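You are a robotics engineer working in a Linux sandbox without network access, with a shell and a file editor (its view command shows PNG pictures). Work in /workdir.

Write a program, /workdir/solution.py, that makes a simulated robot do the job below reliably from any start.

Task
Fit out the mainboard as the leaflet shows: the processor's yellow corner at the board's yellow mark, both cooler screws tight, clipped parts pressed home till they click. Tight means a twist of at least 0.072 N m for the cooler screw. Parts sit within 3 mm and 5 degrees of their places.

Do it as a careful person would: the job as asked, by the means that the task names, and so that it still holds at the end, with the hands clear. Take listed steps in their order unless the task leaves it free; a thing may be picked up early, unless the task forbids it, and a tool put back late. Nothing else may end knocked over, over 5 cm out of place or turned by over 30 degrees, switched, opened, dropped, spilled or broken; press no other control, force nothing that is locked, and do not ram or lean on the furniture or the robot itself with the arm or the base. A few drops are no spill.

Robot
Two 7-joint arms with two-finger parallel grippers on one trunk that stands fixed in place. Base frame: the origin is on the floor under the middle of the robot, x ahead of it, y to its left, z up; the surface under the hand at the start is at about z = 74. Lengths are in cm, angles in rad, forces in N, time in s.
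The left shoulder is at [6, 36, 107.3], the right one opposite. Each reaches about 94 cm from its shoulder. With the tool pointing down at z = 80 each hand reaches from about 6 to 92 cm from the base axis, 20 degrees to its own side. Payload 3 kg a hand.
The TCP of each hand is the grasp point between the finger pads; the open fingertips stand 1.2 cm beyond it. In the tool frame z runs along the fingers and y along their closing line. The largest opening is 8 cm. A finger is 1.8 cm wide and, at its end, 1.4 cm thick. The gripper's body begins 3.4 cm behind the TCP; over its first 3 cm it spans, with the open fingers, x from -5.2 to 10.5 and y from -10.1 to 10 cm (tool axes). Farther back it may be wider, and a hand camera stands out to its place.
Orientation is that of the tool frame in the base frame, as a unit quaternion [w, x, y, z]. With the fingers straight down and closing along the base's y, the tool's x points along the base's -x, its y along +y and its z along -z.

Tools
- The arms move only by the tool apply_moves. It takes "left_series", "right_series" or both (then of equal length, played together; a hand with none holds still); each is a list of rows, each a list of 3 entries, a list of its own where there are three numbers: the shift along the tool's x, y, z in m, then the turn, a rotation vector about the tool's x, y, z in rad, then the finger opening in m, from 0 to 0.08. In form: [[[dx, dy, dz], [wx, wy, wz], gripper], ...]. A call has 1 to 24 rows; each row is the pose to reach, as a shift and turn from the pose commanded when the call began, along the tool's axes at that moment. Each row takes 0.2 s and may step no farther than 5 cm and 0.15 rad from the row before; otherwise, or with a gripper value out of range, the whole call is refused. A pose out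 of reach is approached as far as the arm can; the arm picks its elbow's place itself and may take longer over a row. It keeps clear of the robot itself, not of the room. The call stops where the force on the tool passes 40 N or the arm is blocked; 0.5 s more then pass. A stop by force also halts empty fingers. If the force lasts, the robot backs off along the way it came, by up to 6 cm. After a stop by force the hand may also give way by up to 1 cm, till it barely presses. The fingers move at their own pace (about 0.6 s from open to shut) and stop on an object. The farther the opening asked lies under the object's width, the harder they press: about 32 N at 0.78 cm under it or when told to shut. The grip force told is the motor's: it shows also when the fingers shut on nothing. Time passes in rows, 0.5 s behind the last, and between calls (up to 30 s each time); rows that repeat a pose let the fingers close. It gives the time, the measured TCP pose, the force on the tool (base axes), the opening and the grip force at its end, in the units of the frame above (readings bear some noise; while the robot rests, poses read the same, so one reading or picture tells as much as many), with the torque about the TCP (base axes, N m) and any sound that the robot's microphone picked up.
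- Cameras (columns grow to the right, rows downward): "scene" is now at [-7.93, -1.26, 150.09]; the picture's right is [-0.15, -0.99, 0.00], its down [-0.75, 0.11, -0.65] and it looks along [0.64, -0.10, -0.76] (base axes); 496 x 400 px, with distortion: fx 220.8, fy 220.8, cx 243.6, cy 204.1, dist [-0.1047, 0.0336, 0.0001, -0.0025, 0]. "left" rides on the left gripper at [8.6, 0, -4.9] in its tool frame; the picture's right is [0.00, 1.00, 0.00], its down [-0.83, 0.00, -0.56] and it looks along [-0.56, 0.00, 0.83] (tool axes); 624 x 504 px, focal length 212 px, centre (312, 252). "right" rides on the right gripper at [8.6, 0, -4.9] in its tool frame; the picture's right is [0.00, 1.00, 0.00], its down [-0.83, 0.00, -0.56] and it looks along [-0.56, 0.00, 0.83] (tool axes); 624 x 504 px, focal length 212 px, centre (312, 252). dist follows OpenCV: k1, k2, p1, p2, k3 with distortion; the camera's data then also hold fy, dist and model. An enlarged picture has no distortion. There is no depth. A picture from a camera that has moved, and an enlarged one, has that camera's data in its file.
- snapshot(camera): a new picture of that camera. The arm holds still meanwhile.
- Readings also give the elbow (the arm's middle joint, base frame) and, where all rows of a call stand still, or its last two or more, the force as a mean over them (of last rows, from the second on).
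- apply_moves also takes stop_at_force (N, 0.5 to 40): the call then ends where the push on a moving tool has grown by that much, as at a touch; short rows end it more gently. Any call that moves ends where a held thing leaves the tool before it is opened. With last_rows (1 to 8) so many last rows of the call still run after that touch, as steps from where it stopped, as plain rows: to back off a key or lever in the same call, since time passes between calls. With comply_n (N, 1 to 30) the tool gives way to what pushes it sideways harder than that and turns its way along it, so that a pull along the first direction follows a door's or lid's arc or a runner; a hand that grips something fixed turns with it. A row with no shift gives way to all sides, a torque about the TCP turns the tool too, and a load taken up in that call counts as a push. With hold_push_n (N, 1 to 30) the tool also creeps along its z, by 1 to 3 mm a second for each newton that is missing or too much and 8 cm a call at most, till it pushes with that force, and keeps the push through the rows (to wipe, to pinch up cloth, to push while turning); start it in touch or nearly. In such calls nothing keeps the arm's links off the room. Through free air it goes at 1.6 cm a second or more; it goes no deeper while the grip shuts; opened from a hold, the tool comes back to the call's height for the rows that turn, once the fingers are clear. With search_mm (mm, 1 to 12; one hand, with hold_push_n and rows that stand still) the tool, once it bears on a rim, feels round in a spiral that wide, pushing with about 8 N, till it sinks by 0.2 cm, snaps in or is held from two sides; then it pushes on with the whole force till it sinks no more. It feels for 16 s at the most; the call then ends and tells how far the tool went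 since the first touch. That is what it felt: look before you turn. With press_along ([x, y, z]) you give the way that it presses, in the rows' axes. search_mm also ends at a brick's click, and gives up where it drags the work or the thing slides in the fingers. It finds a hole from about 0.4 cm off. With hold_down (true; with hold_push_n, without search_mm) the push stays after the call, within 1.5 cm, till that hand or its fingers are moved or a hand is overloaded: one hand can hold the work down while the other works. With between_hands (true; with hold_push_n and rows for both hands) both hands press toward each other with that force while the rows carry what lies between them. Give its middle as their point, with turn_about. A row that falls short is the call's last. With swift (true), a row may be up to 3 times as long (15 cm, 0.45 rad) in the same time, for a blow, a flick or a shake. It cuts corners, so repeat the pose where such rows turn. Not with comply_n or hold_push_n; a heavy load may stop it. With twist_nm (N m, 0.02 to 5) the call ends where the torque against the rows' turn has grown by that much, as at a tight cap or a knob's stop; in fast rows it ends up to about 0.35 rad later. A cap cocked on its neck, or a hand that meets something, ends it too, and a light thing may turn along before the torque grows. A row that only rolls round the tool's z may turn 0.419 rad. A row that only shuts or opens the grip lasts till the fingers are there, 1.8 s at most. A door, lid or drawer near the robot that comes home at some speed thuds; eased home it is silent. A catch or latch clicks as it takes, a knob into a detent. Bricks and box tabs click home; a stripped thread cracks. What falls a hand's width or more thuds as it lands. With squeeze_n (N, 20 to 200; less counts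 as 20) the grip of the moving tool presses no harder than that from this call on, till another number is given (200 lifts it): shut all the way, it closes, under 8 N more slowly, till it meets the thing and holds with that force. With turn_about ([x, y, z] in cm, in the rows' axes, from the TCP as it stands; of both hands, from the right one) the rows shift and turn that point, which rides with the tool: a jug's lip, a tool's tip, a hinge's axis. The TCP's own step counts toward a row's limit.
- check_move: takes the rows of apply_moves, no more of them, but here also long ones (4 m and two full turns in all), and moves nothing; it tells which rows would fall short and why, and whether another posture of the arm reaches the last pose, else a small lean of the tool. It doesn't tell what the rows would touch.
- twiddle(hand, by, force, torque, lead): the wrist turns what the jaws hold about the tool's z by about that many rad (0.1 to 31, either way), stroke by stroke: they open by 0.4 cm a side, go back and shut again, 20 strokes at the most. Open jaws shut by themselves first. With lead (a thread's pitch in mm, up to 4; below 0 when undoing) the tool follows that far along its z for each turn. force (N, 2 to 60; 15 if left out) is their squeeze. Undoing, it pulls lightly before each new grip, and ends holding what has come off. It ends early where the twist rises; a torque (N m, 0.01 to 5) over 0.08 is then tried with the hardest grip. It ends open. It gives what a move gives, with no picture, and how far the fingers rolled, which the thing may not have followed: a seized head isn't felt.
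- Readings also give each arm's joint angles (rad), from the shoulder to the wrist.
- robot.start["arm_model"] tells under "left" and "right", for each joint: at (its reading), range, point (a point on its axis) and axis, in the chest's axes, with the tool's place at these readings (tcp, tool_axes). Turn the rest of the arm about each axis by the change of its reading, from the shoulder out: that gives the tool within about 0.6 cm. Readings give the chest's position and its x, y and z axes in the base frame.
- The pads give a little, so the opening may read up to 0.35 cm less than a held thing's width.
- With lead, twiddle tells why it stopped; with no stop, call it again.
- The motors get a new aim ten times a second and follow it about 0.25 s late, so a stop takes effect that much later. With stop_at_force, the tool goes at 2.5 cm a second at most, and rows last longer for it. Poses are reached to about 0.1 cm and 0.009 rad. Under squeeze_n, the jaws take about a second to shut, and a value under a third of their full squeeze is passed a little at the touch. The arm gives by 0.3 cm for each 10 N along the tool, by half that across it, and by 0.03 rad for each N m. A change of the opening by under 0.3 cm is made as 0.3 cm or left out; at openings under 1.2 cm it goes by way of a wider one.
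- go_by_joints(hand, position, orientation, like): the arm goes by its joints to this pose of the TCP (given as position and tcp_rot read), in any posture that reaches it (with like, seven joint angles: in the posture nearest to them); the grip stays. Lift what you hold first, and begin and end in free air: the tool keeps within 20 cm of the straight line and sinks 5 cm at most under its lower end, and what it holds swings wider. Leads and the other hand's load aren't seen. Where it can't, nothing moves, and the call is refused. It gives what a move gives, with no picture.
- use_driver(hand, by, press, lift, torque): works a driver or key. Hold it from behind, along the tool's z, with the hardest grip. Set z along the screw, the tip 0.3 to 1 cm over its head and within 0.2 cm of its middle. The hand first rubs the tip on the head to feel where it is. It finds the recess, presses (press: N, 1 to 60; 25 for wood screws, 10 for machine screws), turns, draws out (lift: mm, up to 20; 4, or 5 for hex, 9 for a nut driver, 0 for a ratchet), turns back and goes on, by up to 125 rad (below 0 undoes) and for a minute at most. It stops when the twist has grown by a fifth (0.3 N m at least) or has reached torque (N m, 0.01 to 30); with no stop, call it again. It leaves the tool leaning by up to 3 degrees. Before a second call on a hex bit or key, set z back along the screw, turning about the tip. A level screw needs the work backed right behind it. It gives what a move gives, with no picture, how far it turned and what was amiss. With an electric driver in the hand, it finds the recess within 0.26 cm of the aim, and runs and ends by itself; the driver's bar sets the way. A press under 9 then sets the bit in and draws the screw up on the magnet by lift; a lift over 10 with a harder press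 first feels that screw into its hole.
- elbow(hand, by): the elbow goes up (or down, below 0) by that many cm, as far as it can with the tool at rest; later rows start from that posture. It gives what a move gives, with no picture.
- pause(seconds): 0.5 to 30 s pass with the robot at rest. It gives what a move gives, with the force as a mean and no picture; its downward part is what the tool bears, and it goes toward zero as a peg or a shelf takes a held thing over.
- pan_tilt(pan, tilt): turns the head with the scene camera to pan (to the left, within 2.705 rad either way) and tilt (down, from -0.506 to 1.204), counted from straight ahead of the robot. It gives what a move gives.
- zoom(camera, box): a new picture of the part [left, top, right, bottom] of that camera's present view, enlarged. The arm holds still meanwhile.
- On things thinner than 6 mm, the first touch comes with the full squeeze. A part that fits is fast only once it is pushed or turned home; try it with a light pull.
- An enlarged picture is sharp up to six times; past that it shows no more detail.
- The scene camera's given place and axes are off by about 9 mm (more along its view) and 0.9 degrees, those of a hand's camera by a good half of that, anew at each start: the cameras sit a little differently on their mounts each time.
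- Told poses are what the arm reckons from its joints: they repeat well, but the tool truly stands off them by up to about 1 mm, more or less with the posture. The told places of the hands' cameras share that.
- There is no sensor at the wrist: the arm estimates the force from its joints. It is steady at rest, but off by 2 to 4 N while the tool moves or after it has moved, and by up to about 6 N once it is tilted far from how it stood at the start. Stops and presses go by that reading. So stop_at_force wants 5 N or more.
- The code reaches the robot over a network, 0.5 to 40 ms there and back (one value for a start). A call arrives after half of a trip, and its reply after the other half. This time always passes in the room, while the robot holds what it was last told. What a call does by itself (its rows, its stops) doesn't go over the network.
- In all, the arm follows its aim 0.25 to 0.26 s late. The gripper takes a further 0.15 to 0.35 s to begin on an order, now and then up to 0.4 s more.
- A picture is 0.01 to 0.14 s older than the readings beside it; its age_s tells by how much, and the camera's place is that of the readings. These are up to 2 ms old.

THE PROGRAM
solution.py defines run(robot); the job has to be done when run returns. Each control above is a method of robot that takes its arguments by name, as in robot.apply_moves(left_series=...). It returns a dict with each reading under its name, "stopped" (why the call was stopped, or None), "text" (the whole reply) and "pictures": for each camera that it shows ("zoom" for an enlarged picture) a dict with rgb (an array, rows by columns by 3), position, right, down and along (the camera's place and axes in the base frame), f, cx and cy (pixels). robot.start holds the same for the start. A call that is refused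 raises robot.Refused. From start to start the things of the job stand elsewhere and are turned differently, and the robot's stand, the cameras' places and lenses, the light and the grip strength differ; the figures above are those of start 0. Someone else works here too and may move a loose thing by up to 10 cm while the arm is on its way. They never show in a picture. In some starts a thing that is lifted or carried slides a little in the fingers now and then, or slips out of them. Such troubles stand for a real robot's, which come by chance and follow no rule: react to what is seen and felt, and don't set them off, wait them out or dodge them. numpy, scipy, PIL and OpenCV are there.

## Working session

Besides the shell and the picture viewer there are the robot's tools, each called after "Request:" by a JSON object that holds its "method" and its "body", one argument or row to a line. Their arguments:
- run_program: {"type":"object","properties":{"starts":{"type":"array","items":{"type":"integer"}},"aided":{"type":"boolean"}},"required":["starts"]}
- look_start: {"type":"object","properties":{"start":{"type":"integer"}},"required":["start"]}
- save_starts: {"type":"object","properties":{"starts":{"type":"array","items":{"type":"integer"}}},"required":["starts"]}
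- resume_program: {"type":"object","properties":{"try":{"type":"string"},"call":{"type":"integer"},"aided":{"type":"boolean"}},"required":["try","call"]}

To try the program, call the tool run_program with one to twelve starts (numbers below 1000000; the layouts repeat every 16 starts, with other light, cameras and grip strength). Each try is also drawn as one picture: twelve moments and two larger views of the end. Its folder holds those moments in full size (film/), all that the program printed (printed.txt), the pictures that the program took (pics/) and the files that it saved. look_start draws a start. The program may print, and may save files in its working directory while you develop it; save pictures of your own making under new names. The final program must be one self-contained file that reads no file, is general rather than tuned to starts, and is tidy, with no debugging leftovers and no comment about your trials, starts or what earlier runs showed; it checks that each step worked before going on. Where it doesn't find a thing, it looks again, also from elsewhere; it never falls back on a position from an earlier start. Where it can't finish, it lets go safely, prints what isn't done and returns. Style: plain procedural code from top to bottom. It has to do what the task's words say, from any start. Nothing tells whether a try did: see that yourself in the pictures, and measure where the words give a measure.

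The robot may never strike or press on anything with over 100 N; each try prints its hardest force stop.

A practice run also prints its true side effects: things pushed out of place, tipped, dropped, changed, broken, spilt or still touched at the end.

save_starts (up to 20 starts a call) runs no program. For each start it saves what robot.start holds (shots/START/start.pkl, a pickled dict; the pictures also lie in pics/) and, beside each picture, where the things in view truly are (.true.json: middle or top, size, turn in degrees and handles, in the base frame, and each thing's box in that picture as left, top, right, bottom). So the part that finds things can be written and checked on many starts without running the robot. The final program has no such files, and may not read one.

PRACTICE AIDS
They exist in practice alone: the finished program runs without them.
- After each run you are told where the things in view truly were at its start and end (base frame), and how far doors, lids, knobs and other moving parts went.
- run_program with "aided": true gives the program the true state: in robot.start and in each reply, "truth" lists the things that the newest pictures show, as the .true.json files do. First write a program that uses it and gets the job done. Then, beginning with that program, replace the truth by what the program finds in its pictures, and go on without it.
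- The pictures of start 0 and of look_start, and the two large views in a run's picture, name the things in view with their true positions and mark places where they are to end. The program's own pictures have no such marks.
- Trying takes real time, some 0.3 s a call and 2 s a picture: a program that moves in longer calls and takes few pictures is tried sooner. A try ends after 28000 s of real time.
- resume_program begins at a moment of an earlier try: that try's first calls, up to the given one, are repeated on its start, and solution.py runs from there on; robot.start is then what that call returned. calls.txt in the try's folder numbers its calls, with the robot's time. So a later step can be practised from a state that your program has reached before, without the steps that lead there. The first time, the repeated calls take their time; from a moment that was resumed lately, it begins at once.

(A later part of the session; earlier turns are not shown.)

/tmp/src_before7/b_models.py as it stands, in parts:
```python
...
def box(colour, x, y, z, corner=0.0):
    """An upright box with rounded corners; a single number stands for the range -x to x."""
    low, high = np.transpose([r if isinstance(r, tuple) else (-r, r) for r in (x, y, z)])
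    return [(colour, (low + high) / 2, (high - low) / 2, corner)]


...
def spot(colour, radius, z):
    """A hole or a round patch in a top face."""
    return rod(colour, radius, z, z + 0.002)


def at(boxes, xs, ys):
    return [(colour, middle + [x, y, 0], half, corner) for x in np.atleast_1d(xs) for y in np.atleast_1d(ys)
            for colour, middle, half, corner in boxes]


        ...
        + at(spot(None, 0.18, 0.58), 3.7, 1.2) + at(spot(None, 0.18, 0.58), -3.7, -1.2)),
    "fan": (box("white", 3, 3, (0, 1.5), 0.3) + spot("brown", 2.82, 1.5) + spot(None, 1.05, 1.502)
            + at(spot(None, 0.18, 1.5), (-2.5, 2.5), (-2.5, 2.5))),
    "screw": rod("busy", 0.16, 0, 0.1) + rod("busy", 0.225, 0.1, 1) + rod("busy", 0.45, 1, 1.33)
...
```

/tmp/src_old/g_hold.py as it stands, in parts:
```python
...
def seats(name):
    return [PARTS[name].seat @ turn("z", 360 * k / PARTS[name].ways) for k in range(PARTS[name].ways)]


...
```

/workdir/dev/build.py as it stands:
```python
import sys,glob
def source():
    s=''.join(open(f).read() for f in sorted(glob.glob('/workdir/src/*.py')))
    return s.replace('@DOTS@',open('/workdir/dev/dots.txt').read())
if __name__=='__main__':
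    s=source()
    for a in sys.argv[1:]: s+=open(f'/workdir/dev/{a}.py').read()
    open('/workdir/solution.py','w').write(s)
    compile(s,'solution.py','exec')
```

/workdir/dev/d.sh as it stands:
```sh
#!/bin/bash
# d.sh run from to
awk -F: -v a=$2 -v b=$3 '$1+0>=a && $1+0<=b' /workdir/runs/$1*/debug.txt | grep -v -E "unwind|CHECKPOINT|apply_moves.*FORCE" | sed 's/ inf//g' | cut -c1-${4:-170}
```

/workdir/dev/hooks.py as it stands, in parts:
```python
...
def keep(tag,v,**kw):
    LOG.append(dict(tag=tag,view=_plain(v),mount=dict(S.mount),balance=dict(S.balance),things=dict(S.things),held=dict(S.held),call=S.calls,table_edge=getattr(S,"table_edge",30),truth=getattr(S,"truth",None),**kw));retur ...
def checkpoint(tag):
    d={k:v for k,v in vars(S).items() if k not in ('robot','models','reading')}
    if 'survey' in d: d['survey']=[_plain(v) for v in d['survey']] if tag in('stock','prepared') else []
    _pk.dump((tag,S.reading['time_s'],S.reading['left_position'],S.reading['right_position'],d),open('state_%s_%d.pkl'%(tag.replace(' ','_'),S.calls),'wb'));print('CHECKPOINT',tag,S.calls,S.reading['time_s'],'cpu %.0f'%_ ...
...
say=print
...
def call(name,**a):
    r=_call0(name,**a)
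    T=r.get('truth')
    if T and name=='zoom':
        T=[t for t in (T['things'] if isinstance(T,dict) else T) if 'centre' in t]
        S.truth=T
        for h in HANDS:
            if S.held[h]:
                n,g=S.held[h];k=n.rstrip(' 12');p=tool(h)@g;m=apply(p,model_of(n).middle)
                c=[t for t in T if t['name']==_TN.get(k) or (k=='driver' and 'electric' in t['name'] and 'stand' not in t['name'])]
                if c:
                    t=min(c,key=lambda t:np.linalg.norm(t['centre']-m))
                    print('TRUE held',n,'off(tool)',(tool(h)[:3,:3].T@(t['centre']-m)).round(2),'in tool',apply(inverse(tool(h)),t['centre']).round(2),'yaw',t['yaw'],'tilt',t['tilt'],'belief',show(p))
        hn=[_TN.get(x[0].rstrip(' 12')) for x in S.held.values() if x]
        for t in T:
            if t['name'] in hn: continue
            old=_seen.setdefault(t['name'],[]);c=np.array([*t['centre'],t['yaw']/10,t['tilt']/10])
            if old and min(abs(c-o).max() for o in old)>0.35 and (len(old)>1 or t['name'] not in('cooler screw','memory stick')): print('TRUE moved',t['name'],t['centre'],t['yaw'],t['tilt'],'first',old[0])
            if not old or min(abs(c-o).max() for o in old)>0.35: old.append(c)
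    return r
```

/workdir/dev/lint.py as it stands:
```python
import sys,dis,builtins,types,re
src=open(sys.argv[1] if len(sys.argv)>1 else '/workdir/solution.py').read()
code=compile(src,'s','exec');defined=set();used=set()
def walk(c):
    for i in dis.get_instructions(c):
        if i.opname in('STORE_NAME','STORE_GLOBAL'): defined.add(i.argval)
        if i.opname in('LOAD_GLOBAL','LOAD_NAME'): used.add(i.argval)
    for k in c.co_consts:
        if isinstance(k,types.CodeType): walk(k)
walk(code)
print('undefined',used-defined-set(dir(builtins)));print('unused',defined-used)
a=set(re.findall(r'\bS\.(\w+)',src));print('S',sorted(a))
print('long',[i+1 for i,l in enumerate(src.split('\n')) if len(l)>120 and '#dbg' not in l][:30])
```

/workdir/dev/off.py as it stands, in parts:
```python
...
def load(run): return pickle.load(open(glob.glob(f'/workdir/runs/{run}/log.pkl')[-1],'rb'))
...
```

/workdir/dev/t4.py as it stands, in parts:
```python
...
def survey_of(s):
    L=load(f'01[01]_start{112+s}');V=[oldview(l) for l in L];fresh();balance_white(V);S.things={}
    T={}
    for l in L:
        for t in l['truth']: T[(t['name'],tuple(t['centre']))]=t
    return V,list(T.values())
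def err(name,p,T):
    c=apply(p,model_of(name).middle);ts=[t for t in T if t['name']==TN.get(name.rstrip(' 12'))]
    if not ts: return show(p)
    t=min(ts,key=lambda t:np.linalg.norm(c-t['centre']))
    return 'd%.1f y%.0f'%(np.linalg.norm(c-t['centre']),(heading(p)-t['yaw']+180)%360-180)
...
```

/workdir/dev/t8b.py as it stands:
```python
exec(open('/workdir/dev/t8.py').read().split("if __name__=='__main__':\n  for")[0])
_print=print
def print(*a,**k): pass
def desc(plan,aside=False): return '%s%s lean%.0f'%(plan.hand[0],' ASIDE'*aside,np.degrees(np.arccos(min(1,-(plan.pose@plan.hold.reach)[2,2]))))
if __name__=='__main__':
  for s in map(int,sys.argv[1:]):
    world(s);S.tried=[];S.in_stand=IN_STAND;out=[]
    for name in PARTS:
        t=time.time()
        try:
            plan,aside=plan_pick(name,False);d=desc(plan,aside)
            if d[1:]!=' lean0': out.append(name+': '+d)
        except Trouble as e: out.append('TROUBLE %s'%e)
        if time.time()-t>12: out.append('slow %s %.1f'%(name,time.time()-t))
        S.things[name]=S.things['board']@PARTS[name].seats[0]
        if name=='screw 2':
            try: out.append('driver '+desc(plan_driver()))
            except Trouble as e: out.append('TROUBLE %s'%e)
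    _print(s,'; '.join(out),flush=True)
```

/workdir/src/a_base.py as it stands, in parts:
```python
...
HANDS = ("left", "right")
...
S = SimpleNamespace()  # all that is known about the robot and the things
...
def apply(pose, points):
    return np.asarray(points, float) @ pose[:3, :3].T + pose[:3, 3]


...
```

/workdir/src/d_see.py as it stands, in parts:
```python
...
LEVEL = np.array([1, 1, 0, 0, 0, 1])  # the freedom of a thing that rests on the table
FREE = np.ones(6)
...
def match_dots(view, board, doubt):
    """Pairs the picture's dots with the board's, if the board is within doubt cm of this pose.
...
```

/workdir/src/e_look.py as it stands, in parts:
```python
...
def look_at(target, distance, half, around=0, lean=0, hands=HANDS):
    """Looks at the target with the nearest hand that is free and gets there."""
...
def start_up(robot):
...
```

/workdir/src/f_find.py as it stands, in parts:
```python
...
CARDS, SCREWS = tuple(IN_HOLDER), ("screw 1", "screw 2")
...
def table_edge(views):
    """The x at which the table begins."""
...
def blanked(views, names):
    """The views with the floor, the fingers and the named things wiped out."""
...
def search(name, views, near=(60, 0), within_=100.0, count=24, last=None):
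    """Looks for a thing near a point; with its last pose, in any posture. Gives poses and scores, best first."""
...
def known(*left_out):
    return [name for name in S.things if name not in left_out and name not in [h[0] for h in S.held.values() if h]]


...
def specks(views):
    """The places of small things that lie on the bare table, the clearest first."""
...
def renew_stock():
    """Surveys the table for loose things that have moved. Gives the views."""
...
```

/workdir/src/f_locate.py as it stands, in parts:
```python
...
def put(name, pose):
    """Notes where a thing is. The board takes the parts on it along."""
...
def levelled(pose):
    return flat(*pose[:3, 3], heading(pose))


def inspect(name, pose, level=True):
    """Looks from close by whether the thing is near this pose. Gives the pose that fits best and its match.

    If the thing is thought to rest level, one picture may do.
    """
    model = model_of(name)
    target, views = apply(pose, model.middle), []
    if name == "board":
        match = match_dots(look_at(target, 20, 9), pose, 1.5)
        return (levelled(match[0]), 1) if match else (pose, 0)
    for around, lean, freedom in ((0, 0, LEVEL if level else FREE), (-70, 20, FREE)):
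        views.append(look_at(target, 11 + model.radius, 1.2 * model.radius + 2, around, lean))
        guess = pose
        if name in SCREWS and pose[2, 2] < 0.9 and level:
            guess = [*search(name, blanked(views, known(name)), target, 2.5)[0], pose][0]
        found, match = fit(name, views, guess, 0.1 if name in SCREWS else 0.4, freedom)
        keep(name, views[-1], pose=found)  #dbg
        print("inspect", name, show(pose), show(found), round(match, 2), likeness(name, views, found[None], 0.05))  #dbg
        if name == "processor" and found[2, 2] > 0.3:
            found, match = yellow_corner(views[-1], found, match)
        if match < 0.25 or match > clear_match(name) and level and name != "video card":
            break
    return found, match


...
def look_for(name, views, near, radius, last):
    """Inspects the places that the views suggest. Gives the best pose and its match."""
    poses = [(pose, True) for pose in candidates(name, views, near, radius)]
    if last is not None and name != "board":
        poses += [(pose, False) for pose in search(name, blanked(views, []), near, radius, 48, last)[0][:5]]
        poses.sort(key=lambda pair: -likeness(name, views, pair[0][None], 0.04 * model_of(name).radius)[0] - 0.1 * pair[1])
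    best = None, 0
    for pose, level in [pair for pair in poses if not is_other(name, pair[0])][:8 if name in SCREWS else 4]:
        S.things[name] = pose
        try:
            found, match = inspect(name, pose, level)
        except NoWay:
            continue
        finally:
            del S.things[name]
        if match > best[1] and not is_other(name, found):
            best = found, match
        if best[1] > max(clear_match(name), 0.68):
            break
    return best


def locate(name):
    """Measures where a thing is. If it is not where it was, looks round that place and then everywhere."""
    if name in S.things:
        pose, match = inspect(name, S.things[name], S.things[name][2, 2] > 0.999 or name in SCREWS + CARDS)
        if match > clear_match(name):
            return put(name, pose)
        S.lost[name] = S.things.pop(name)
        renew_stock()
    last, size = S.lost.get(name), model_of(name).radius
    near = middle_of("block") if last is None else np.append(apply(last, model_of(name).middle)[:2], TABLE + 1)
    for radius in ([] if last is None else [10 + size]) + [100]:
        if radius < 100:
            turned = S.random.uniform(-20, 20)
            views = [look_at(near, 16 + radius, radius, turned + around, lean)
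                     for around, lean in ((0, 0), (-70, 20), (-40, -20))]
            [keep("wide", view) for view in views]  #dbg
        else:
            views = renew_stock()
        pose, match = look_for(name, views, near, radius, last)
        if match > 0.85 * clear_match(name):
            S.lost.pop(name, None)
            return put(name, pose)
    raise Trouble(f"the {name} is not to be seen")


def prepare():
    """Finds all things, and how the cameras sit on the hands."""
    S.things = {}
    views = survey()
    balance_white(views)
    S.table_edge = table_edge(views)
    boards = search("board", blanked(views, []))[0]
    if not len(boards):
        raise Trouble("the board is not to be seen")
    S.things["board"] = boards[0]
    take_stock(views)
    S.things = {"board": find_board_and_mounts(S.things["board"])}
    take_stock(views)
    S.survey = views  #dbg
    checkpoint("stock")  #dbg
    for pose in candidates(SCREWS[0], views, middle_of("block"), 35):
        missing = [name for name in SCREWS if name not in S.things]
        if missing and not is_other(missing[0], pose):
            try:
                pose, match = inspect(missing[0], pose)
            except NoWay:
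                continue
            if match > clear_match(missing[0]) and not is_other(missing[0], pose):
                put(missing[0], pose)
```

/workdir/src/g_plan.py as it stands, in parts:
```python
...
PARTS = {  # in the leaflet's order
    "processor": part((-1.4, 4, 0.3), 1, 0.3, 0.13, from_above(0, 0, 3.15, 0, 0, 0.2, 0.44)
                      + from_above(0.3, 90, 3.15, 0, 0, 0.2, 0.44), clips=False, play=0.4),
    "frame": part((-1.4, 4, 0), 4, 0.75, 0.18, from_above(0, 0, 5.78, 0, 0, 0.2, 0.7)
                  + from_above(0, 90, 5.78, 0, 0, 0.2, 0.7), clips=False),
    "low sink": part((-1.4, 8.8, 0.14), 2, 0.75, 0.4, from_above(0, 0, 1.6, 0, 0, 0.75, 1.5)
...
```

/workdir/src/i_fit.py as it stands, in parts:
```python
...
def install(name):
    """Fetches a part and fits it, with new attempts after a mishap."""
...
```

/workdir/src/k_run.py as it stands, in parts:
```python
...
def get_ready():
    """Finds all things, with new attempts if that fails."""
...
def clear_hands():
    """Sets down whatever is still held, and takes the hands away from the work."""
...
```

View /tmp/a.png

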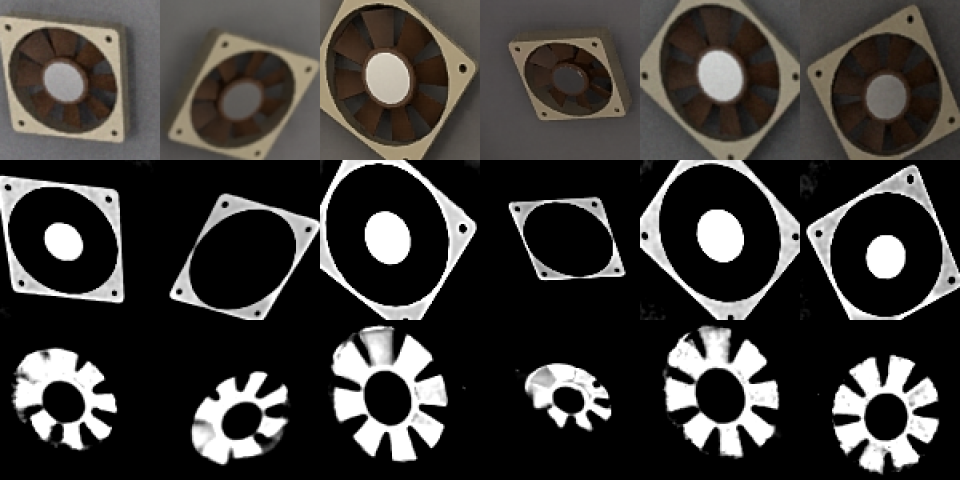

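```bash
cd /workdir; python3 - <<'EOF'
def sub(path, old, new, count=1):
    s=open(path).read()
    assert old in s, (path, old[:60])
    open(path,'w').write(s.replace(old,new,count))
sub('src/b_models.py','''    "fan": (box("white", 3, 3, (0, 1.5), 0.3) + spot("brown", 2.82, 1.5) + spot(None, 1.05, 1.502)
            + at(spot(None, 0.18, 1.5), (-2.5, 2.5), (-2.5, 2.5))),''','''    "fan": (box("grey", 3, 3, (0, 1.5), 0.3) + box("white", 3, 3, (1.5, 1.502), 0.3) + spot("brown", 2.82, 1.502)
            + spot(None, 1.05, 1.504) + at(spot(None, 0.18, 1.502), (-2.5, 2.5), (-2.5, 2.5))),''')
sub('src/b_models.py','''    "fan": (box("grey", 3''','''    "fan": (box(None, 3''')
s=open('src/f_locate.py').read()
s=s.replace('''        try:
            found, match = inspect(name, pose, level)
        except NoWay:
            continue
        finally:
            del S.things[name]
''','''        found, match = inspect(name, pose, level)
        del S.things[name]
''')
s=s.replace('''            try:
                pose, match = inspect(missing[0], pose)
            except NoWay:
                continue
''','''            pose, match = inspect(missing[0], pose)
''')
s=s.replace('''    target, views = apply(pose, model.middle), []
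    if name == "board":
        match = match_dots(look_at(target, 20, 9), pose, 1.5)
        return (levelled(match[0]), 1) if match else (pose, 0)
    for around, lean, freedom in ((0, 0, LEVEL if level else FREE), (-70, 20, FREE)):
        views.append(look_at(target, 11 + model.radius, 1.2 * model.radius + 2, around, lean))
''','''    target, views, found, match = apply(pose, model.middle), [], pose, 0
    if name == "board":
        match = match_dots(look_at(target, 20, 9), pose, 1.5)
        return (levelled(match[0]), 1) if match else (pose, 0)
    for around, lean, freedom in ((0, 0, LEVEL if level else FREE), (-70, 20, FREE)):
        try:
            views.append(look_at(target, 11 + model.radius, 1.2 * model.radius + 2, around, lean))
        except NoWay:
            break
''')
s=s.replace('''    for radius in ([] if last is None else [10 + size]) + [100]:
        if radius < 100:
            turned = S.random.uniform(-20, 20)
            views = [look_at(near, 16 + radius, radius, turned + around, lean)
                     for around, lean in ((0, 0), (-70, 20), (-40, -20))]
            [keep("wide", view) for view in views]  #dbg
        else:
            views = renew_stock()
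        pose, match''','''    for radius in ([] if last is None else [10 + size]) + [100]:
        views = look_round(near, radius) if radius < 100 else renew_stock()
        pose, match''')
s=s.replace('''def locate(name):''','''def look_round(point, radius):
    """Views from up to three sides of all that lies round a point."""
    views, turned = [], S.random.uniform(-20, 20)
    for around, lean in ((0, 0), (-70, 20), (-40, -20)):
        try:
            views.append(look_at(point, 16 + radius, radius, turned + around, lean))
            keep("wide", views[-1])  #dbg
        except NoWay:
            continue
    return views


def locate(name):''')
open('src/f_locate.py','w').write(s)
EOF
cat > /tmp/q.py <<'EOF'
exec(open('/workdir/dev/t4.py').read().split("if __name__")[0])
for s in range(16):
    V,T=survey_of(s);S.table_edge=table_edge(V);S.held=dict.fromkeys(HANDS);S.seats={}
    S.things=pickle.load(open(f'/tmp/things{s}.pkl','rb'))[0]
    W=blanked(V,known('fan','cooler'))
    P,sc=search('fan',W)
    t=[t for t in T if t['name']=='cooler fan'][0]
    Q,sq=search('fan',blanked(V,known('cooler')) if s!=15 else W,*(((60,-60),30) if s==15 else ()))
    print(s,sc[0].round(2),err('fan',P[0],T),'false',sq[:1].round(2))
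print(search('fan',[],(60,0),10), specks([]))
EOF
python3 /tmp/q.py
```

```text
0 1.0 d0.6 y90 false [0.41]
1 0.91 d1.1 y-90 false [0.32]
2 1.04 d0.4 y-179 false [0.36]
3 0.86 d1.0 y-91 false [0.59]
4 0.88 d0.5 y91 false [0.38]
5 1.22 d0.4 y-90 false [0.47]
6 1.21 d0.8 y180 false [0.32]
7 0.91 d0.4 y-90 false [0.51]
8 1.12 d0.2 y180 false [0.27]
9 1.12 d0.5 y-1 false [0.47]
10 0.91 d0.3 y-90 false [0.44]
11 1.23 d0.4 y-180 false [0.41]
12 1.04 d0.5 y-1 false [0.32]
13 1.29 d0.7 y180 false [0.47]
14 1.23 d0.6 y-179 false [0.5]
15 0.75 d0.6 y-2 false [0.5]
(array([], shape=(0, 4, 4), dtype=float64), array([], dtype=float64)) []
```

```bash
cd /workdir
cat > dev/e10.py <<'EOF'
def only(robot,names):
    start_up(robot)
    get_ready()
    for name in PARTS:
        if name in names:
            install(name);checkpoint(name)
        elif name not in SCREWS and name not in CARDS:
            S.seats[name+' 11']=PARTS[name].seats[0];put('board',S.things['board'])
    clear_hands();say(S.calls,'done')
@guarded
def run(robot):
    global MAX_TROUBLES
    MAX_TROUBLES=4
    only(robot,CARDS)
EOF
python3 dev/build.py hooks e10 && python3 dev/lint.py | head -1
```

```text
undefined set()
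```

Request:
{"method": "run_program", "body": {
  "starts": [160,161,165,169,170,174],
  "aided": true
}}

```text
start 160: the program ran to its end; ended at 361 s after 237 calls; force stops 0; side effects: none; picture: runs/037_start160/film.png
truly, at the start (base frame, cm): bare mainboard middle [58.6, -14.3, 76.1], turned 173.0 degrees; processor middle [49.0, 10.0, 75.7], turned -98.0 degrees; socket frame middle [48.8, 25.1, 74.4], turned 145.0 degrees; processor cooler middle [77.3, 13.7, 75.8], turned 142.0 degrees; tall regulator heat sink middle [58.9, 24.4, 75.1], turned 93.0 degrees; low regulator heat sink middle [58.6, 15.9, 74.7], turned 134.0 degrees; chipset heat sink middle [50.0, 34.4, 74.6], turned -69.0 degrees; drive heat sink middle [65.2, 15.9, 74.5], turned -102.0 degrees; cooler screw middle [58.1, 9.4, 74.4], turned 166.0 degrees; cooler screw middle [48.7, 1.4, 74.4], turned -116.0 degrees; cooler fan middle [73.0, 31.4, 74.7], turned 85.0 degrees; memory stick middle [48.7, -44.0, 76.3], turned -171.0 degrees; memory stick middle [53.0, -43.4, 76.3], turned -171.0 degrees; video card middle [64.0, -52.2, 75.6], turned -22.0 degrees; network card middle [59.1, -43.0, 77.6], turned -81.0 degrees; processor rest middle [49.0, 10.0, 74.7], turned -98.0 degrees
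truly, at the end (base frame, cm): bare mainboard middle [58.6, -14.3, 76.1], turned 173.0 degrees; processor middle [49.0, 10.0, 75.7], turned -98.0 degrees; socket frame middle [48.8, 25.1, 74.4], turned 145.0 degrees; processor cooler middle [77.3, 13.7, 75.8], turned 142.0 degrees; tall regulator heat sink middle [58.9, 24.4, 75.1], turned 93.0 degrees; low regulator heat sink middle [58.6, 15.9, 74.7], turned 134.0 degrees; chipset heat sink middle [50.0, 34.4, 74.6], turned -69.0 degrees; drive heat sink middle [65.2, 15.9, 74.5], turned -102.0 degrees; cooler screw middle [58.1, 9.4, 74.4], turned 166.0 degrees; cooler screw middle [48.7, 1.4, 74.4], turned -116.0 degrees; cooler fan middle [73.0, 31.4, 74.7], turned 85.0 degrees; memory stick middle [51.7, -16.3, 77.6], turned 173.0 degrees; memory stick middle [49.3, -16.0, 77.6], turned 173.0 degrees; video card middle [60.7, -9.2, 79.2], turned 173.0 degrees; network card middle [65.1, -5.7, 78.8], turned 173.0 degrees; card holder middle [59.2, -43.4, 75.4], turned -81.0 degrees
truly, parts that move: way bar (green end pushed in: it drives in; red: o slides from -5 (shut) to 5 (open) mm: 5 at the start, 5 to 5 on the way, 5 at the end
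237 done

start 161: the program ran to its end; ended at 393 s after 255 calls; force stops 0; side effects: none; picture: runs/037_start161/film.png
truly, at the start (base frame, cm): bare mainboard middle [58.8, -0.1, 76.1], turned 86.0 degrees; processor middle [47.0, 18.7, 75.7], turned -103.0 degrees; socket frame middle [51.2, 41.6, 74.4], turned -92.0 degrees; processor cooler middle [69.2, 34.4, 75.8], turned -98.0 degrees; tall regulator heat sink middle [54.9, 51.4, 75.1], turned -6.0 degrees; low regulator heat sink middle [53.5, 28.8, 74.7], turned -72.0 degrees; chipset heat sink middle [66.8, 45.4, 74.6], turned -90.0 degrees; drive heat sink middle [45.3, 29.3, 74.5], turned -135.0 degrees; cooler screw middle [68.3, 25.1, 74.4], turned -43.0 degrees; cooler screw middle [68.9, 20.8, 74.4], turned -27.0 degrees; cooler fan middle [78.4, 21.5, 74.7], turned -105.0 degrees; memory stick middle [46.8, -24.0, 76.3], turned 180.0 degrees; memory stick middle [51.2, -24.0, 76.3], turned 180.0 degrees; video card middle [71.6, -22.3, 75.5], turned -142.0 degrees; network card middle [57.1, -24.5, 77.6], turned -90.0 degrees; card holder middle [57.2, -25.0, 75.4], turned -90.0 degrees
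truly, at the end (base frame, cm): bare mainboard middle [58.8, -0.1, 76.1], turned 86.0 degrees; processor middle [47.0, 18.7, 75.7], turned -103.0 degrees; socket frame middle [51.2, 41.6, 74.4], turned -92.0 degrees; processor cooler middle [69.2, 34.4, 75.8], turned -98.0 degrees; tall regulator heat sink middle [54.9, 51.4, 75.1], turned -6.0 degrees; low regulator heat sink middle [53.5, 28.8, 74.7], turned -72.0 degrees; chipset heat sink middle [66.8, 45.4, 74.6], turned -90.0 degrees; drive heat sink middle [45.3, 29.3, 74.5], turned -135.0 degrees; cooler fan middle [78.4, 21.5, 74.7], turned -105.0 degrees; memory stick middle [56.5, 6.7, 77.6], turned 86.0 degrees; memory stick middle [56.6, 9.1, 77.6], turned 87.0 degrees; video card middle [58.0, -42.2, 75.1], turned -180.0 degrees; network card middle [67.9, -6.1, 78.8], turned 86.0 degrees; way bar (green end pushed in: it drives in; red: o middle [77.6, -45.2, 84.8], slid to 0.5 (shut -0.5, open 0.5); electric cross screwdriver middle [78.0, -45.2, 89.9], turned -88.0 degrees; cross screwdriver middle [77.8, -36.9, 84.1], turned -88.0 degrees
truly, parts that move: way bar (green end pushed in: it drives in; red: o slides from -5 (shut) to 5 (open) mm: 5 at the start, 5 to 5 on the way, 5 at the end
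199 the right hand has no clear way
235 the other hand did not get hold of the video card
255 ^^^^^^^^^^^^^^^^^^^^^^^^^^^^^^^
  File "solution.py", line 1066, in look_at
    return photograph(hand, target, half)
  File "solution.py", line 1038, in photograph
    reply = call("zoom", camera=hand, box=np.round(np.append(middle - span, middle + span)).astype(int).tolist())
  File "solution.py", line 2358, in call
    old=_seen.setdefault(t['name'],[]);c=np.array([*t['centre'],t['yaw']/10,t['tilt']/10])
                                                                ~^^^^^^^
KeyError: 'yaw'

start 165: the program ran to its end; ended at 341 s after 216 calls; force stops 0; side effects: none; picture: runs/037_start165/film.png
truly, at the start (base frame, cm): bare mainboard middle [55.7, -10.1, 76.1], turned 4.0 degrees; processor middle [44.9, 7.0, 75.7], turned -81.0 degrees; socket frame middle [45.0, 21.2, 74.4], turned -138.0 degrees; processor cooler middle [73.7, 11.1, 75.8], turned -107.0 degrees; tall regulator heat sink middle [54.3, 20.3, 75.1], turned -86.0 degrees; low regulator heat sink middle [76.9, -4.8, 74.7], turned 18.0 degrees; chipset heat sink middle [56.4, 39.6, 74.6], turned -96.0 degrees; drive heat sink middle [72.6, 33.7, 74.5], turned 76.0 degrees; cooler screw middle [53.9, 6.5, 75.5], turned -71.0 degrees; cooler screw middle [56.3, 16.2, 74.4], turned 82.0 degrees; cooler fan middle [56.7, 30.2, 74.7], turned -37.0 degrees; memory stick middle [47.8, -34.6, 76.3], turned 165.0 degrees; memory stick middle [52.1, -35.7, 76.3], turned 165.0 degrees; video card middle [61.1, -42.9, 77.0], turned 76.0 degrees; network card middle [57.7, -37.7, 77.6], turned -105.0 degrees; processor rest middle [44.9, 7.0, 74.7], turned -81.0 degrees
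truly, at the end (base frame, cm): bare mainboard middle [55.7, -10.1, 76.1], turned 4.0 degrees; processor middle [44.9, 7.0, 75.7], turned -81.0 degrees; socket frame middle [45.0, 21.2, 74.4], turned -138.0 degrees; processor cooler middle [73.7, 11.1, 75.8], turned -107.0 degrees; tall regulator heat sink middle [54.3, 20.3, 75.1], turned -86.0 degrees; low regulator heat sink middle [76.9, -4.8, 74.7], turned 18.0 degrees; chipset heat sink middle [56.4, 39.6, 74.6], turned -96.0 degrees; drive heat sink middle [72.6, 33.7, 74.5], turned 76.0 degrees; cooler screw middle [53.9, 6.5, 75.5], turned -71.0 degrees; cooler screw middle [56.3, 16.2, 74.4], turned 82.0 degrees; cooler fan middle [56.7, 30.2, 74.7], turned -37.0 degrees; memory stick middle [62.0, -6.8, 77.6], turned 4.0 degrees; memory stick middle [64.4, -6.7, 77.6], turned 4.0 degrees; video card middle [54.5, -15.5, 79.2], turned 4.0 degrees; network card middle [50.9, -19.8, 78.8], turned 4.0 degrees; card holder middle [57.7, -38.3, 75.4], turned -105.0 degrees
177 the fingers did not get hold of the video card
216 done

start 169: the program ran to its end; ended at 9 s after 7 calls; force stops 0; side effects: none; picture: runs/037_start169/film.png
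truly, at the start (base frame, cm): bare mainboard middle [73.0, -0.8, 76.1], turned -90.0 degrees; processor middle [61.5, 27.1, 75.7], turned -78.0 degrees; socket frame middle [55.8, -11.0, 74.4], turned -61.0 degrees; processor cooler middle [81.9, 39.5, 75.8], turned -87.0 degrees; tall regulator heat sink middle [57.2, 16.8, 75.1], turned -136.0 degrees; low regulator heat sink middle [78.2, 51.8, 74.7], turned 176.0 degrees; chipset heat sink middle [64.9, 42.5, 74.6], turned 45.0 degrees; drive heat sink middle [56.6, 8.6, 74.5], turned 132.0 degrees; cooler fan middle [93.0, 36.7, 74.7], turned -149.0 degrees; memory stick middle [63.3, -25.9, 76.3], turned 166.0 degrees; memory stick middle [67.6, -27.0, 76.3], turned 166.0 degrees; video card middle [75.6, -38.8, 75.7], turned 152.0 degrees; network card middle [73.2, -29.0, 77.6], turned -104.0 degrees; processor rest middle [61.5, 27.1, 74.7], turned -78.0 degrees; card holder middle [73.2, -29.4, 75.4], turned -104.0 degrees; screw block middle [70.3, 19.5, 74.7], turned 0.0 degrees
truly, at the end (base frame, cm): bare mainboard middle [73.0, -0.8, 76.1], turned -90.0 degrees; processor middle [61.5, 27.1, 75.7], turned -78.0 degrees; socket frame middle [55.8, -11.0, 74.4], turned -61.0 degrees; processor cooler middle [81.9, 39.5, 75.8], turned -87.0 degrees; tall regulator heat sink middle [57.2, 16.8, 75.1], turned -136.0 degrees; low regulator heat sink middle [78.2, 51.8, 74.7], turned 176.0 degrees; chipset heat sink middle [64.9, 42.5, 74.6], turned 45.0 degrees; drive heat sink middle [56.6, 8.6, 74.5], turned 132.0 degrees; cooler fan middle [93.0, 36.7, 74.7], turned -149.0 degrees; memory stick middle [63.3, -25.9, 76.3], turned 166.0 degrees; memory stick middle [67.6, -27.0, 76.3], turned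 166.0 degrees; video card middle [75.6, -38.8, 75.7], turned 152.0 degrees; network card middle [73.2, -29.0, 77.6], turned -104.0 degrees; electric cross screwdriver middle [92.7, -44.6, 89.9], turned -89.0 degrees; cross screwdriver middle [92.6, -36.2, 84.1], turned -89.0 degrees; way bar (green end pushed in: it drives in; red: o middle [92.2, -44.6, 84.8], slid to 0.5 (shut -0.5, open 0.5)
truly, parts that move: way bar (green end pushed in: it drives in; red: o slides from -5 (shut) to 5 (open) mm: 5 at the start, 5 to 5 on the way, 5 at the end
7 n.py", line 1442, in prepare
    views = survey()
  File "solution.py", line 1273, in survey
    views.append(as_view(hand, call("zoom", camera=hand, box=[156, 30, 468, 282])["pictures"]["zoom"]))
                               ~~~~^^^^^^^^^^^^^^^^^^^^^^^^^^^^^^^^^^^^^^^^^^^^^^
  File "solution.py", line 2358, in call
    old=_seen.setdefault(t['name'],[]);c=np.array([*t['centre'],t['yaw']/10,t['tilt']/10])
                                                                ~^^^^^^^
KeyError: 'yaw'

start 170: the program ran to its end; ended at 406 s after 254 calls; force stops 0; side effects: none; picture: runs/037_start170/film.png
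truly, at the start (base frame, cm): bare mainboard middle [52.7, -13.8, 76.1], turned 6.0 degrees; processor middle [41.2, 6.2, 75.7], turned -101.0 degrees; socket frame middle [42.5, 20.3, 74.4], turned -64.0 degrees; processor cooler middle [67.2, 18.9, 75.8], turned 0.0 degrees; tall regulator heat sink middle [56.9, 37.4, 75.1], turned -135.0 degrees; low regulator heat sink middle [31.4, 5.2, 74.7], turned 120.0 degrees; chipset heat sink middle [69.9, 30.1, 74.6], turned -73.0 degrees; drive heat sink middle [65.2, 4.6, 74.5], turned -104.0 degrees; cooler screw middle [52.4, 11.2, 74.4], turned 122.0 degrees; cooler screw middle [70.4, -0.4, 74.4], turned 39.0 degrees; cooler fan middle [53.0, 27.0, 74.7], turned -135.0 degrees; memory stick middle [34.6, -42.4, 76.3], turned -177.0 degrees; memory stick middle [39.0, -42.2, 76.3], turned -177.0 degrees; video card middle [50.8, -48.0, 77.4], turned -179.0 degrees; network card middle [45.0, -42.2, 77.6], turned -87.0 degrees; cross screwdriver middle [73.7, -50.0, 84.1], turned -100.0 degrees
truly, at the end (base frame, cm): bare mainboard middle [52.6, -13.8, 76.1], turned 6.0 degrees; processor middle [41.2, 6.2, 75.7], turned -101.0 degrees; socket frame middle [42.5, 20.3, 74.4], turned -64.0 degrees; processor cooler middle [67.2, 18.9, 75.8], turned 0.0 degrees; tall regulator heat sink middle [56.9, 37.4, 75.1], turned -135.0 degrees; low regulator heat sink middle [31.4, 5.2, 74.7], turned 120.0 degrees; chipset heat sink middle [69.9, 30.1, 74.6], turned -73.0 degrees; drive heat sink middle [65.2, 4.6, 74.5], turned -104.0 degrees; cooler screw middle [52.4, 11.2, 74.4], turned 122.0 degrees; cooler fan middle [53.0, 27.0, 74.7], turned -135.0 degrees; memory stick middle [58.9, -10.3, 77.6], turned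 6.0 degrees; memory stick middle [61.3, -10.1, 77.6], turned 6.0 degrees; video card middle [51.7, -19.2, 79.2], turned 6.0 degrees; network card middle [48.2, -23.6, 78.8], turned 6.0 degrees; electric cross screwdriver middle [72.0, -58.2, 89.9], turned -100.0 degrees; way bar (green end pushed in: it drives in; red: o middle [71.6, -58.1, 84.8], slid to 0.5 (shut -0.5, open 0.5)
truly, parts that move: way bar (green end pushed in: it drives in; red: o slides from -5 (shut) to 5 (open) mm: 5 at the start, 5 to 5 on the way, 5 at the end
254 done

start 174: the program ran to its end; ended at 304 s after 211 calls; force stops 0; side effects: none; picture: runs/037_start174/film.png
truly, at the start (base frame, cm): bare mainboard middle [64.3, -2.9, 76.1], turned -88.0 degrees; processor middle [54.0, 15.0, 75.7], turned -89.0 degrees; socket frame middle [48.8, 26.8, 74.4], turned 57.0 degrees; processor cooler middle [89.9, 25.7, 75.8], turned 73.0 degrees; tall regulator heat sink middle [49.1, 46.5, 75.1], turned 150.0 degrees; low regulator heat sink middle [84.7, 43.1, 74.7], turned 9.0 degrees; chipset heat sink middle [66.8, 22.8, 74.6], turned 177.0 degrees; drive heat sink middle [64.5, 41.4, 74.5], turned 114.0 degrees; cooler screw middle [56.6, 21.0, 74.4], turned -78.0 degrees; cooler fan middle [74.6, 39.1, 74.7], turned 40.0 degrees; memory stick middle [53.1, -33.2, 76.3], turned -167.0 degrees; memory stick middle [57.3, -32.2, 76.3], turned -167.0 degrees; video card middle [70.7, -29.5, 78.0], turned -77.0 degrees; network card middle [63.3, -31.4, 77.6], turned -77.0 degrees; screw block middle [65.3, 14.5, 74.7], turned 0.0 degrees; processor rest middle [54.0, 15.0, 74.7], turned -89.0 degrees
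truly, at the end (base frame, cm): bare mainboard middle [64.3, -2.9, 76.1], turned -88.0 degrees; processor middle [54.0, 15.0, 75.7], turned -89.0 degrees; socket frame middle [48.8, 26.8, 74.4], turned 57.0 degrees; processor cooler middle [89.9, 25.7, 75.8], turned 73.0 degrees; tall regulator heat sink middle [49.1, 46.5, 75.1], turned 150.0 degrees; low regulator heat sink middle [84.7, 43.1, 74.7], turned 9.0 degrees; chipset heat sink middle [66.8, 22.8, 74.6], turned 177.0 degrees; drive heat sink middle [64.5, 41.4, 74.5], turned 114.0 degrees; cooler screw middle [56.6, 21.0, 74.4], turned -78.0 degrees; cooler screw middle [75.3, 18.0, 74.4], turned -37.0 degrees; cooler fan middle [74.6, 39.1, 74.7], turned 40.0 degrees; memory stick middle [67.3, -9.4, 77.6], turned -88.0 degrees; memory stick middle [67.4, -11.8, 77.6], turned -88.0 degrees; video card middle [58.9, -1.6, 79.2], turned -88.0 degrees; network card middle [54.7, 2.2, 78.8], turned -88.0 degrees; card holder middle [63.1, -31.9, 75.4], turned -77.0 degrees
211 done
```

```bash
cd /workdir; sed -i "s/if 'centre' in t\]/if 'centre' in t and 'yaw' in t]/" dev/hooks.py; dev/d.sh 037_start161 160 256 200 | cut -c1-210; echo; dev/d.sh 037_start165 160 220 200
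```

```text
163: TRUE moved memory stick [56.6, 9.1, 77.6] 87.0 0 first [ 46.8 -24.   76.3  18.    0.1]
163: inspect network card (57.76 -23.66 74.60 y-90.0 t0.0) (57.65 -23.68 74.59 y-89.9 t0.0) 0.78 [1.083]
163: plan network card False 50 0.8
163: pick network card right [0.30 -0.30 4.40 | 0.0 -0.0 0.0] 1.56
168: hover network card [-0.03 -0.07 0.00 | 0.0 0.0 -0.1] 0.81 2.5
171: reach in [-0.05 0.00 0.01 | -0.0 -0.1 0.0]
172: shut 0.75 0.76 r f[-1.0,0.0,0.2] tq[-0.08,0.0,-0.08] w0.75 g43 | 
175: TRUE held network card off(tool) [ 0.09  0.12 -0.02] in tool [-0.48 -0.18  1.38] yaw -90.0 tilt 1 belief (57.59 -23.67 78.08 y-90.0 t0.1)
175: in hand network card [0.02 -0.04 0.01 | -1.1 -0.0 0.0] 0.82 0.75
175: seat costs 0.2
175: seat costs 0.2
180: TRUE held network card off(tool) [-0.07 -0.03  0.02] in tool [-0.62 -0.34  1.44] yaw 86.0 tilt 0 belief (67.22 -6.95 77.92 y86.4 t0.1)
180: dots ('[-0.06 0.08 0.00 | 0.0 -0.0 -0.0]', 65)
181: TRUE held network card off(tool) [-0.07 -0.03  0.02] in tool [-0.62 -0.34  1.44] yaw 86.0 tilt 0 belief (67.22 -6.95 77.92 y86.4 t0.1)
181: in hand network card [0.00 0.00 -0.00 | -0.0 0.0 0.0] 0.93 0.75
185: over [-0.03 0.02 0.88 | -0.0 0.0 -0.0]
186: lowered [-0.00 -0.04 0.18 | -0.0 0.0 -0.0]
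187: push 18 (67.54 -6.68 80.31 y-93.6 t178.9) r f[-7.7,-3.5,16.9] tq[-0.33,0.14,-0.14] w0.75 g43 | 
188:     apply_moves r f[-10.3,-5.3,24.4] tq[-0.29,0.22,-0.15] w0.75 g43 | heard: snap
188: push 25 (67.47 -6.69 80.21 y-93.6 t178.6) r f[-10.3,-5.3,24.4] tq[-0.29,0.22,-0.15] w0.75 g43 | heard: snap
188: seated [-0.02 -0.04 0.06 | -0.3 0.1 -0.0]
195: TRUE moved network card [67.9, -6.1, 78.8] 86.0 0 first [ 57.1 -24.5  77.6  -9.    0.1]
195: inspect video card (75.17 -23.89 76.30 y-141.4 t90.0) (74.98 -24.01 76.31 y-141.8 t90.0) 0.64 [1.442]
198: inspect video card (75.17 -23.89 76.30 y-141.4 t90.0) (75.04 -23.96 76.27 y-141.9 t87.9) 0.78 [1.405]
198: plan video card False 15
198: pick video card right [-3.10 0.36 3.17 | 26.7 -103.4 -125.5] 7.7411111111111115
199: Trying again: the right hand has no clear way
202: inspect video card (75.04 -23.96 76.27 y-141.9 t87.9) (75.01 -23.97 76.25 y-141.8 t87.9) 0.93 [1.501]
205: inspect video card (75.04 -23.96 76.27 y-141.9 t87.9) (75.02 -23.96 76.24 y-141.8 t87.5) 0.81 [1.404]
205: plan video card False 19
205: pick video card right [7.40 0.36 3.44 | 26.7 -103.4 -125.5] 7.201111111111111
210: hover video card [0.04 -0.00 -0.03 | 0.0 -0.0 -0.0] 0.82 2.5
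213: reach in [-0.06 -0.00 -0.01 | -0.2 0.0 -0.1]
214: shut 5.71 5.79 r f[0.8,0.7,0.0] tq[-0.16,0.12,-0.11] w5.71 g43 | 
217: TRUE held video card off(tool) [-0.33 -0.13  0.58] in tool [-6.03 -0.19 -0.51] yaw -143.0 tilt 92 belief (75.03 -24.02 80.41 y-141.8 t98.6)
217: in hand video card [-0.17 -0.08 -0.06 | -1.8 6.7 0.2] 0.62 5.65
217: seat costs
217: handover (65.74 -27.57 86.20 y175.8 t46.9) [-1.30 -0.93 5.46 | 18.8 -0.0 -179.0] 2.01
224: TRUE held video card off(tool) [-0.13 -0.05  0.08] in tool [-6.09 -0.23 -0.39] yaw 178.0 tilt 43 belief (65.78 -27.52 86.30 y176.0 t46.9)
224: in hand video card [-0.04 -0.01 0.01 | -0.3 1.2 -0.2] 0.62 5.65
227: TRUE held video card off(tool) [-0.09 -0.05 -0.05] in tool [-6.09 -0.22 -0.39] yaw 178.0 tilt 43 belief (65.87 -27.39 86.18 y177.0 t46.6)
227: taker sees [-0.04 0.02 -0.02 | 0.1 -0.1 -0.1] 0.52
230: reach in [-0.06 -0.03 -0.00 | -0.1 0.1 0.3]
233: shut 2.17 2.01 l f[1.0,-1.6,-0.6] tq[0.5,0.38,0.15] w2.17 g43 | 
235: Trying again: the other hand did not get hold of the video card
236: put down video card (59.58 -45.38 75.97 y180.0 t90.0)
242: TRUE held video card off(tool) [-0.1  -0.06 -0.06] in tool [-6.1  -0.23 -0.4 ] yaw -180.0 tilt 86 belief (59.51 -45.42 78.97 y179.9 t90.1)
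242: in hand video card [-0.03 -0.01 0.07 | -0.2 -0.2 -0.0] 0.71 5.63
252: TRUE moved video card [58.0, -42.2, 75.1] -180.0 90 first [ 71.6 -22.3  75.5 -14.2   8.8]
252: inspect video card (59.58 -45.38 75.97 y180.0 t90.0) (59.62 -45.61 75.98 y-180.0 t90.0) 0.89 [1.499]
255: Traceback (most recent call last):

164: TRUE moved network card [50.9, -19.8, 78.8] 4.0 0 first [ 57.7 -37.7  77.6 -10.5   0.1]
164: inspect video card (57.57 -43.81 75.86 y75.4 t50.0) (57.60 -43.67 75.86 y75.6 t50.0) 0.7 [1.409]
167: inspect video card (57.57 -43.81 75.86 y75.4 t50.0) (57.55 -43.75 75.82 y75.5 t52.7) 0.77 [1.396]
167: plan video card False 15 4.2
167: pick video card right [-1.30 -0.93 5.30 | -20.0 -0.0 0.0] 3.9211111111111108
171: hover video card [0.14 -0.04 0.06 | 0.0 -0.0 -0.0] 0.83 3.25
174: reach in [0.01 0.01 0.02 | -0.1 0.1 -0.2]
175: shut 2.42 2.01 r f[-4.7,1.6,11.7] tq[0.23,0.34,0.1] w2.42 g45 | 
177: Trying again: the fingers did not get hold of the video card
181: inspect video card (57.65 -43.64 75.82 y75.5 t52.7) (57.59 -43.71 75.82 y75.4 t52.7) 0.85 [1.448]
184: inspect video card (57.65 -43.64 75.82 y75.5 t52.7) (57.60 -43.63 75.81 y75.3 t53.8) 0.69 [1.371]
184: plan video card False 15 4.5
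184: pick video card right [-1.30 -0.93 5.30 | -0.0 -31.3 -177.3] 3.9211111111111108
190: hover video card [-0.15 0.03 -0.06 | -0.0 0.5 0.4] 0.77 3.25
193: reach in [0.02 0.01 -0.02 | 0.1 -0.1 -0.0]
194: shut 2.1 2.01 r f[-5.0,1.4,8.8] tq[-0.05,-0.03,0.22] w2.10 g45 | 
197: TRUE held video card off(tool) [-0.   -0.03 -0.79] in tool [2.99 0.03 1.5 ] yaw 76.0 tilt 34 belief (58.35 -44.05 77.49 y75.9 t33.8)
197: in hand video card [-0.02 0.04 -0.19 | -0.1 0.9 0.1] 0.73 2.1
197: seat costs 0.4
197: seat costs 0.4
203: TRUE held video card off(tool) [ 0.07 -0.06 -0.57] in tool [3.08 0.04 1.48] yaw 4.0 tilt 0 belief (52.63 -14.69 77.96 y3.8 t0.1)
203: dots ('[-0.02 0.04 0.03 | 0.0 0.0 -0.0]', 25)
204: TRUE held video card off(tool) [ 0.07 -0.06 -0.57] in tool [3.08 0.04 1.48] yaw 4.0 tilt 0 belief (52.63 -14.69 77.96 y3.8 t0.1)
204: in hand video card [0.01 0.00 -0.02 | -0.0 -0.1 0.0] 0.7 2.1
206: over [-0.05 0.01 0.87 | 0.1 0.1 -0.0]
207: lowered [-0.07 0.00 -0.07 | 0.1 0.1 -0.0]
208: push 18 (51.56 -15.68 80.86 y3.9 t179.3) r f[-7.9,-5.6,15.2] tq[-0.1,-0.26,0.24] w2.10 g46 | 
209: push 25 (51.56 -15.69 80.85 y3.9 t179.4) r f[-10.4,-6.3,22.5] tq[-0.08,-0.08,0.3] w2.10 g45 | 
210:     apply_moves r f[-10.8,-7.0,26.7] tq[0.03,-0.05,0.32] w2.10 g46 | heard: snap
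210: push 30 (51.52 -15.69 80.76 y3.9 t179.4) r f[-10.8,-7.0,26.7] tq[0.03,-0.05,0.32] w2.10 g46 | heard: snap
210: seated [-0.00 -0.07 -0.46 | -0.0 -0.2 -0.0]
```

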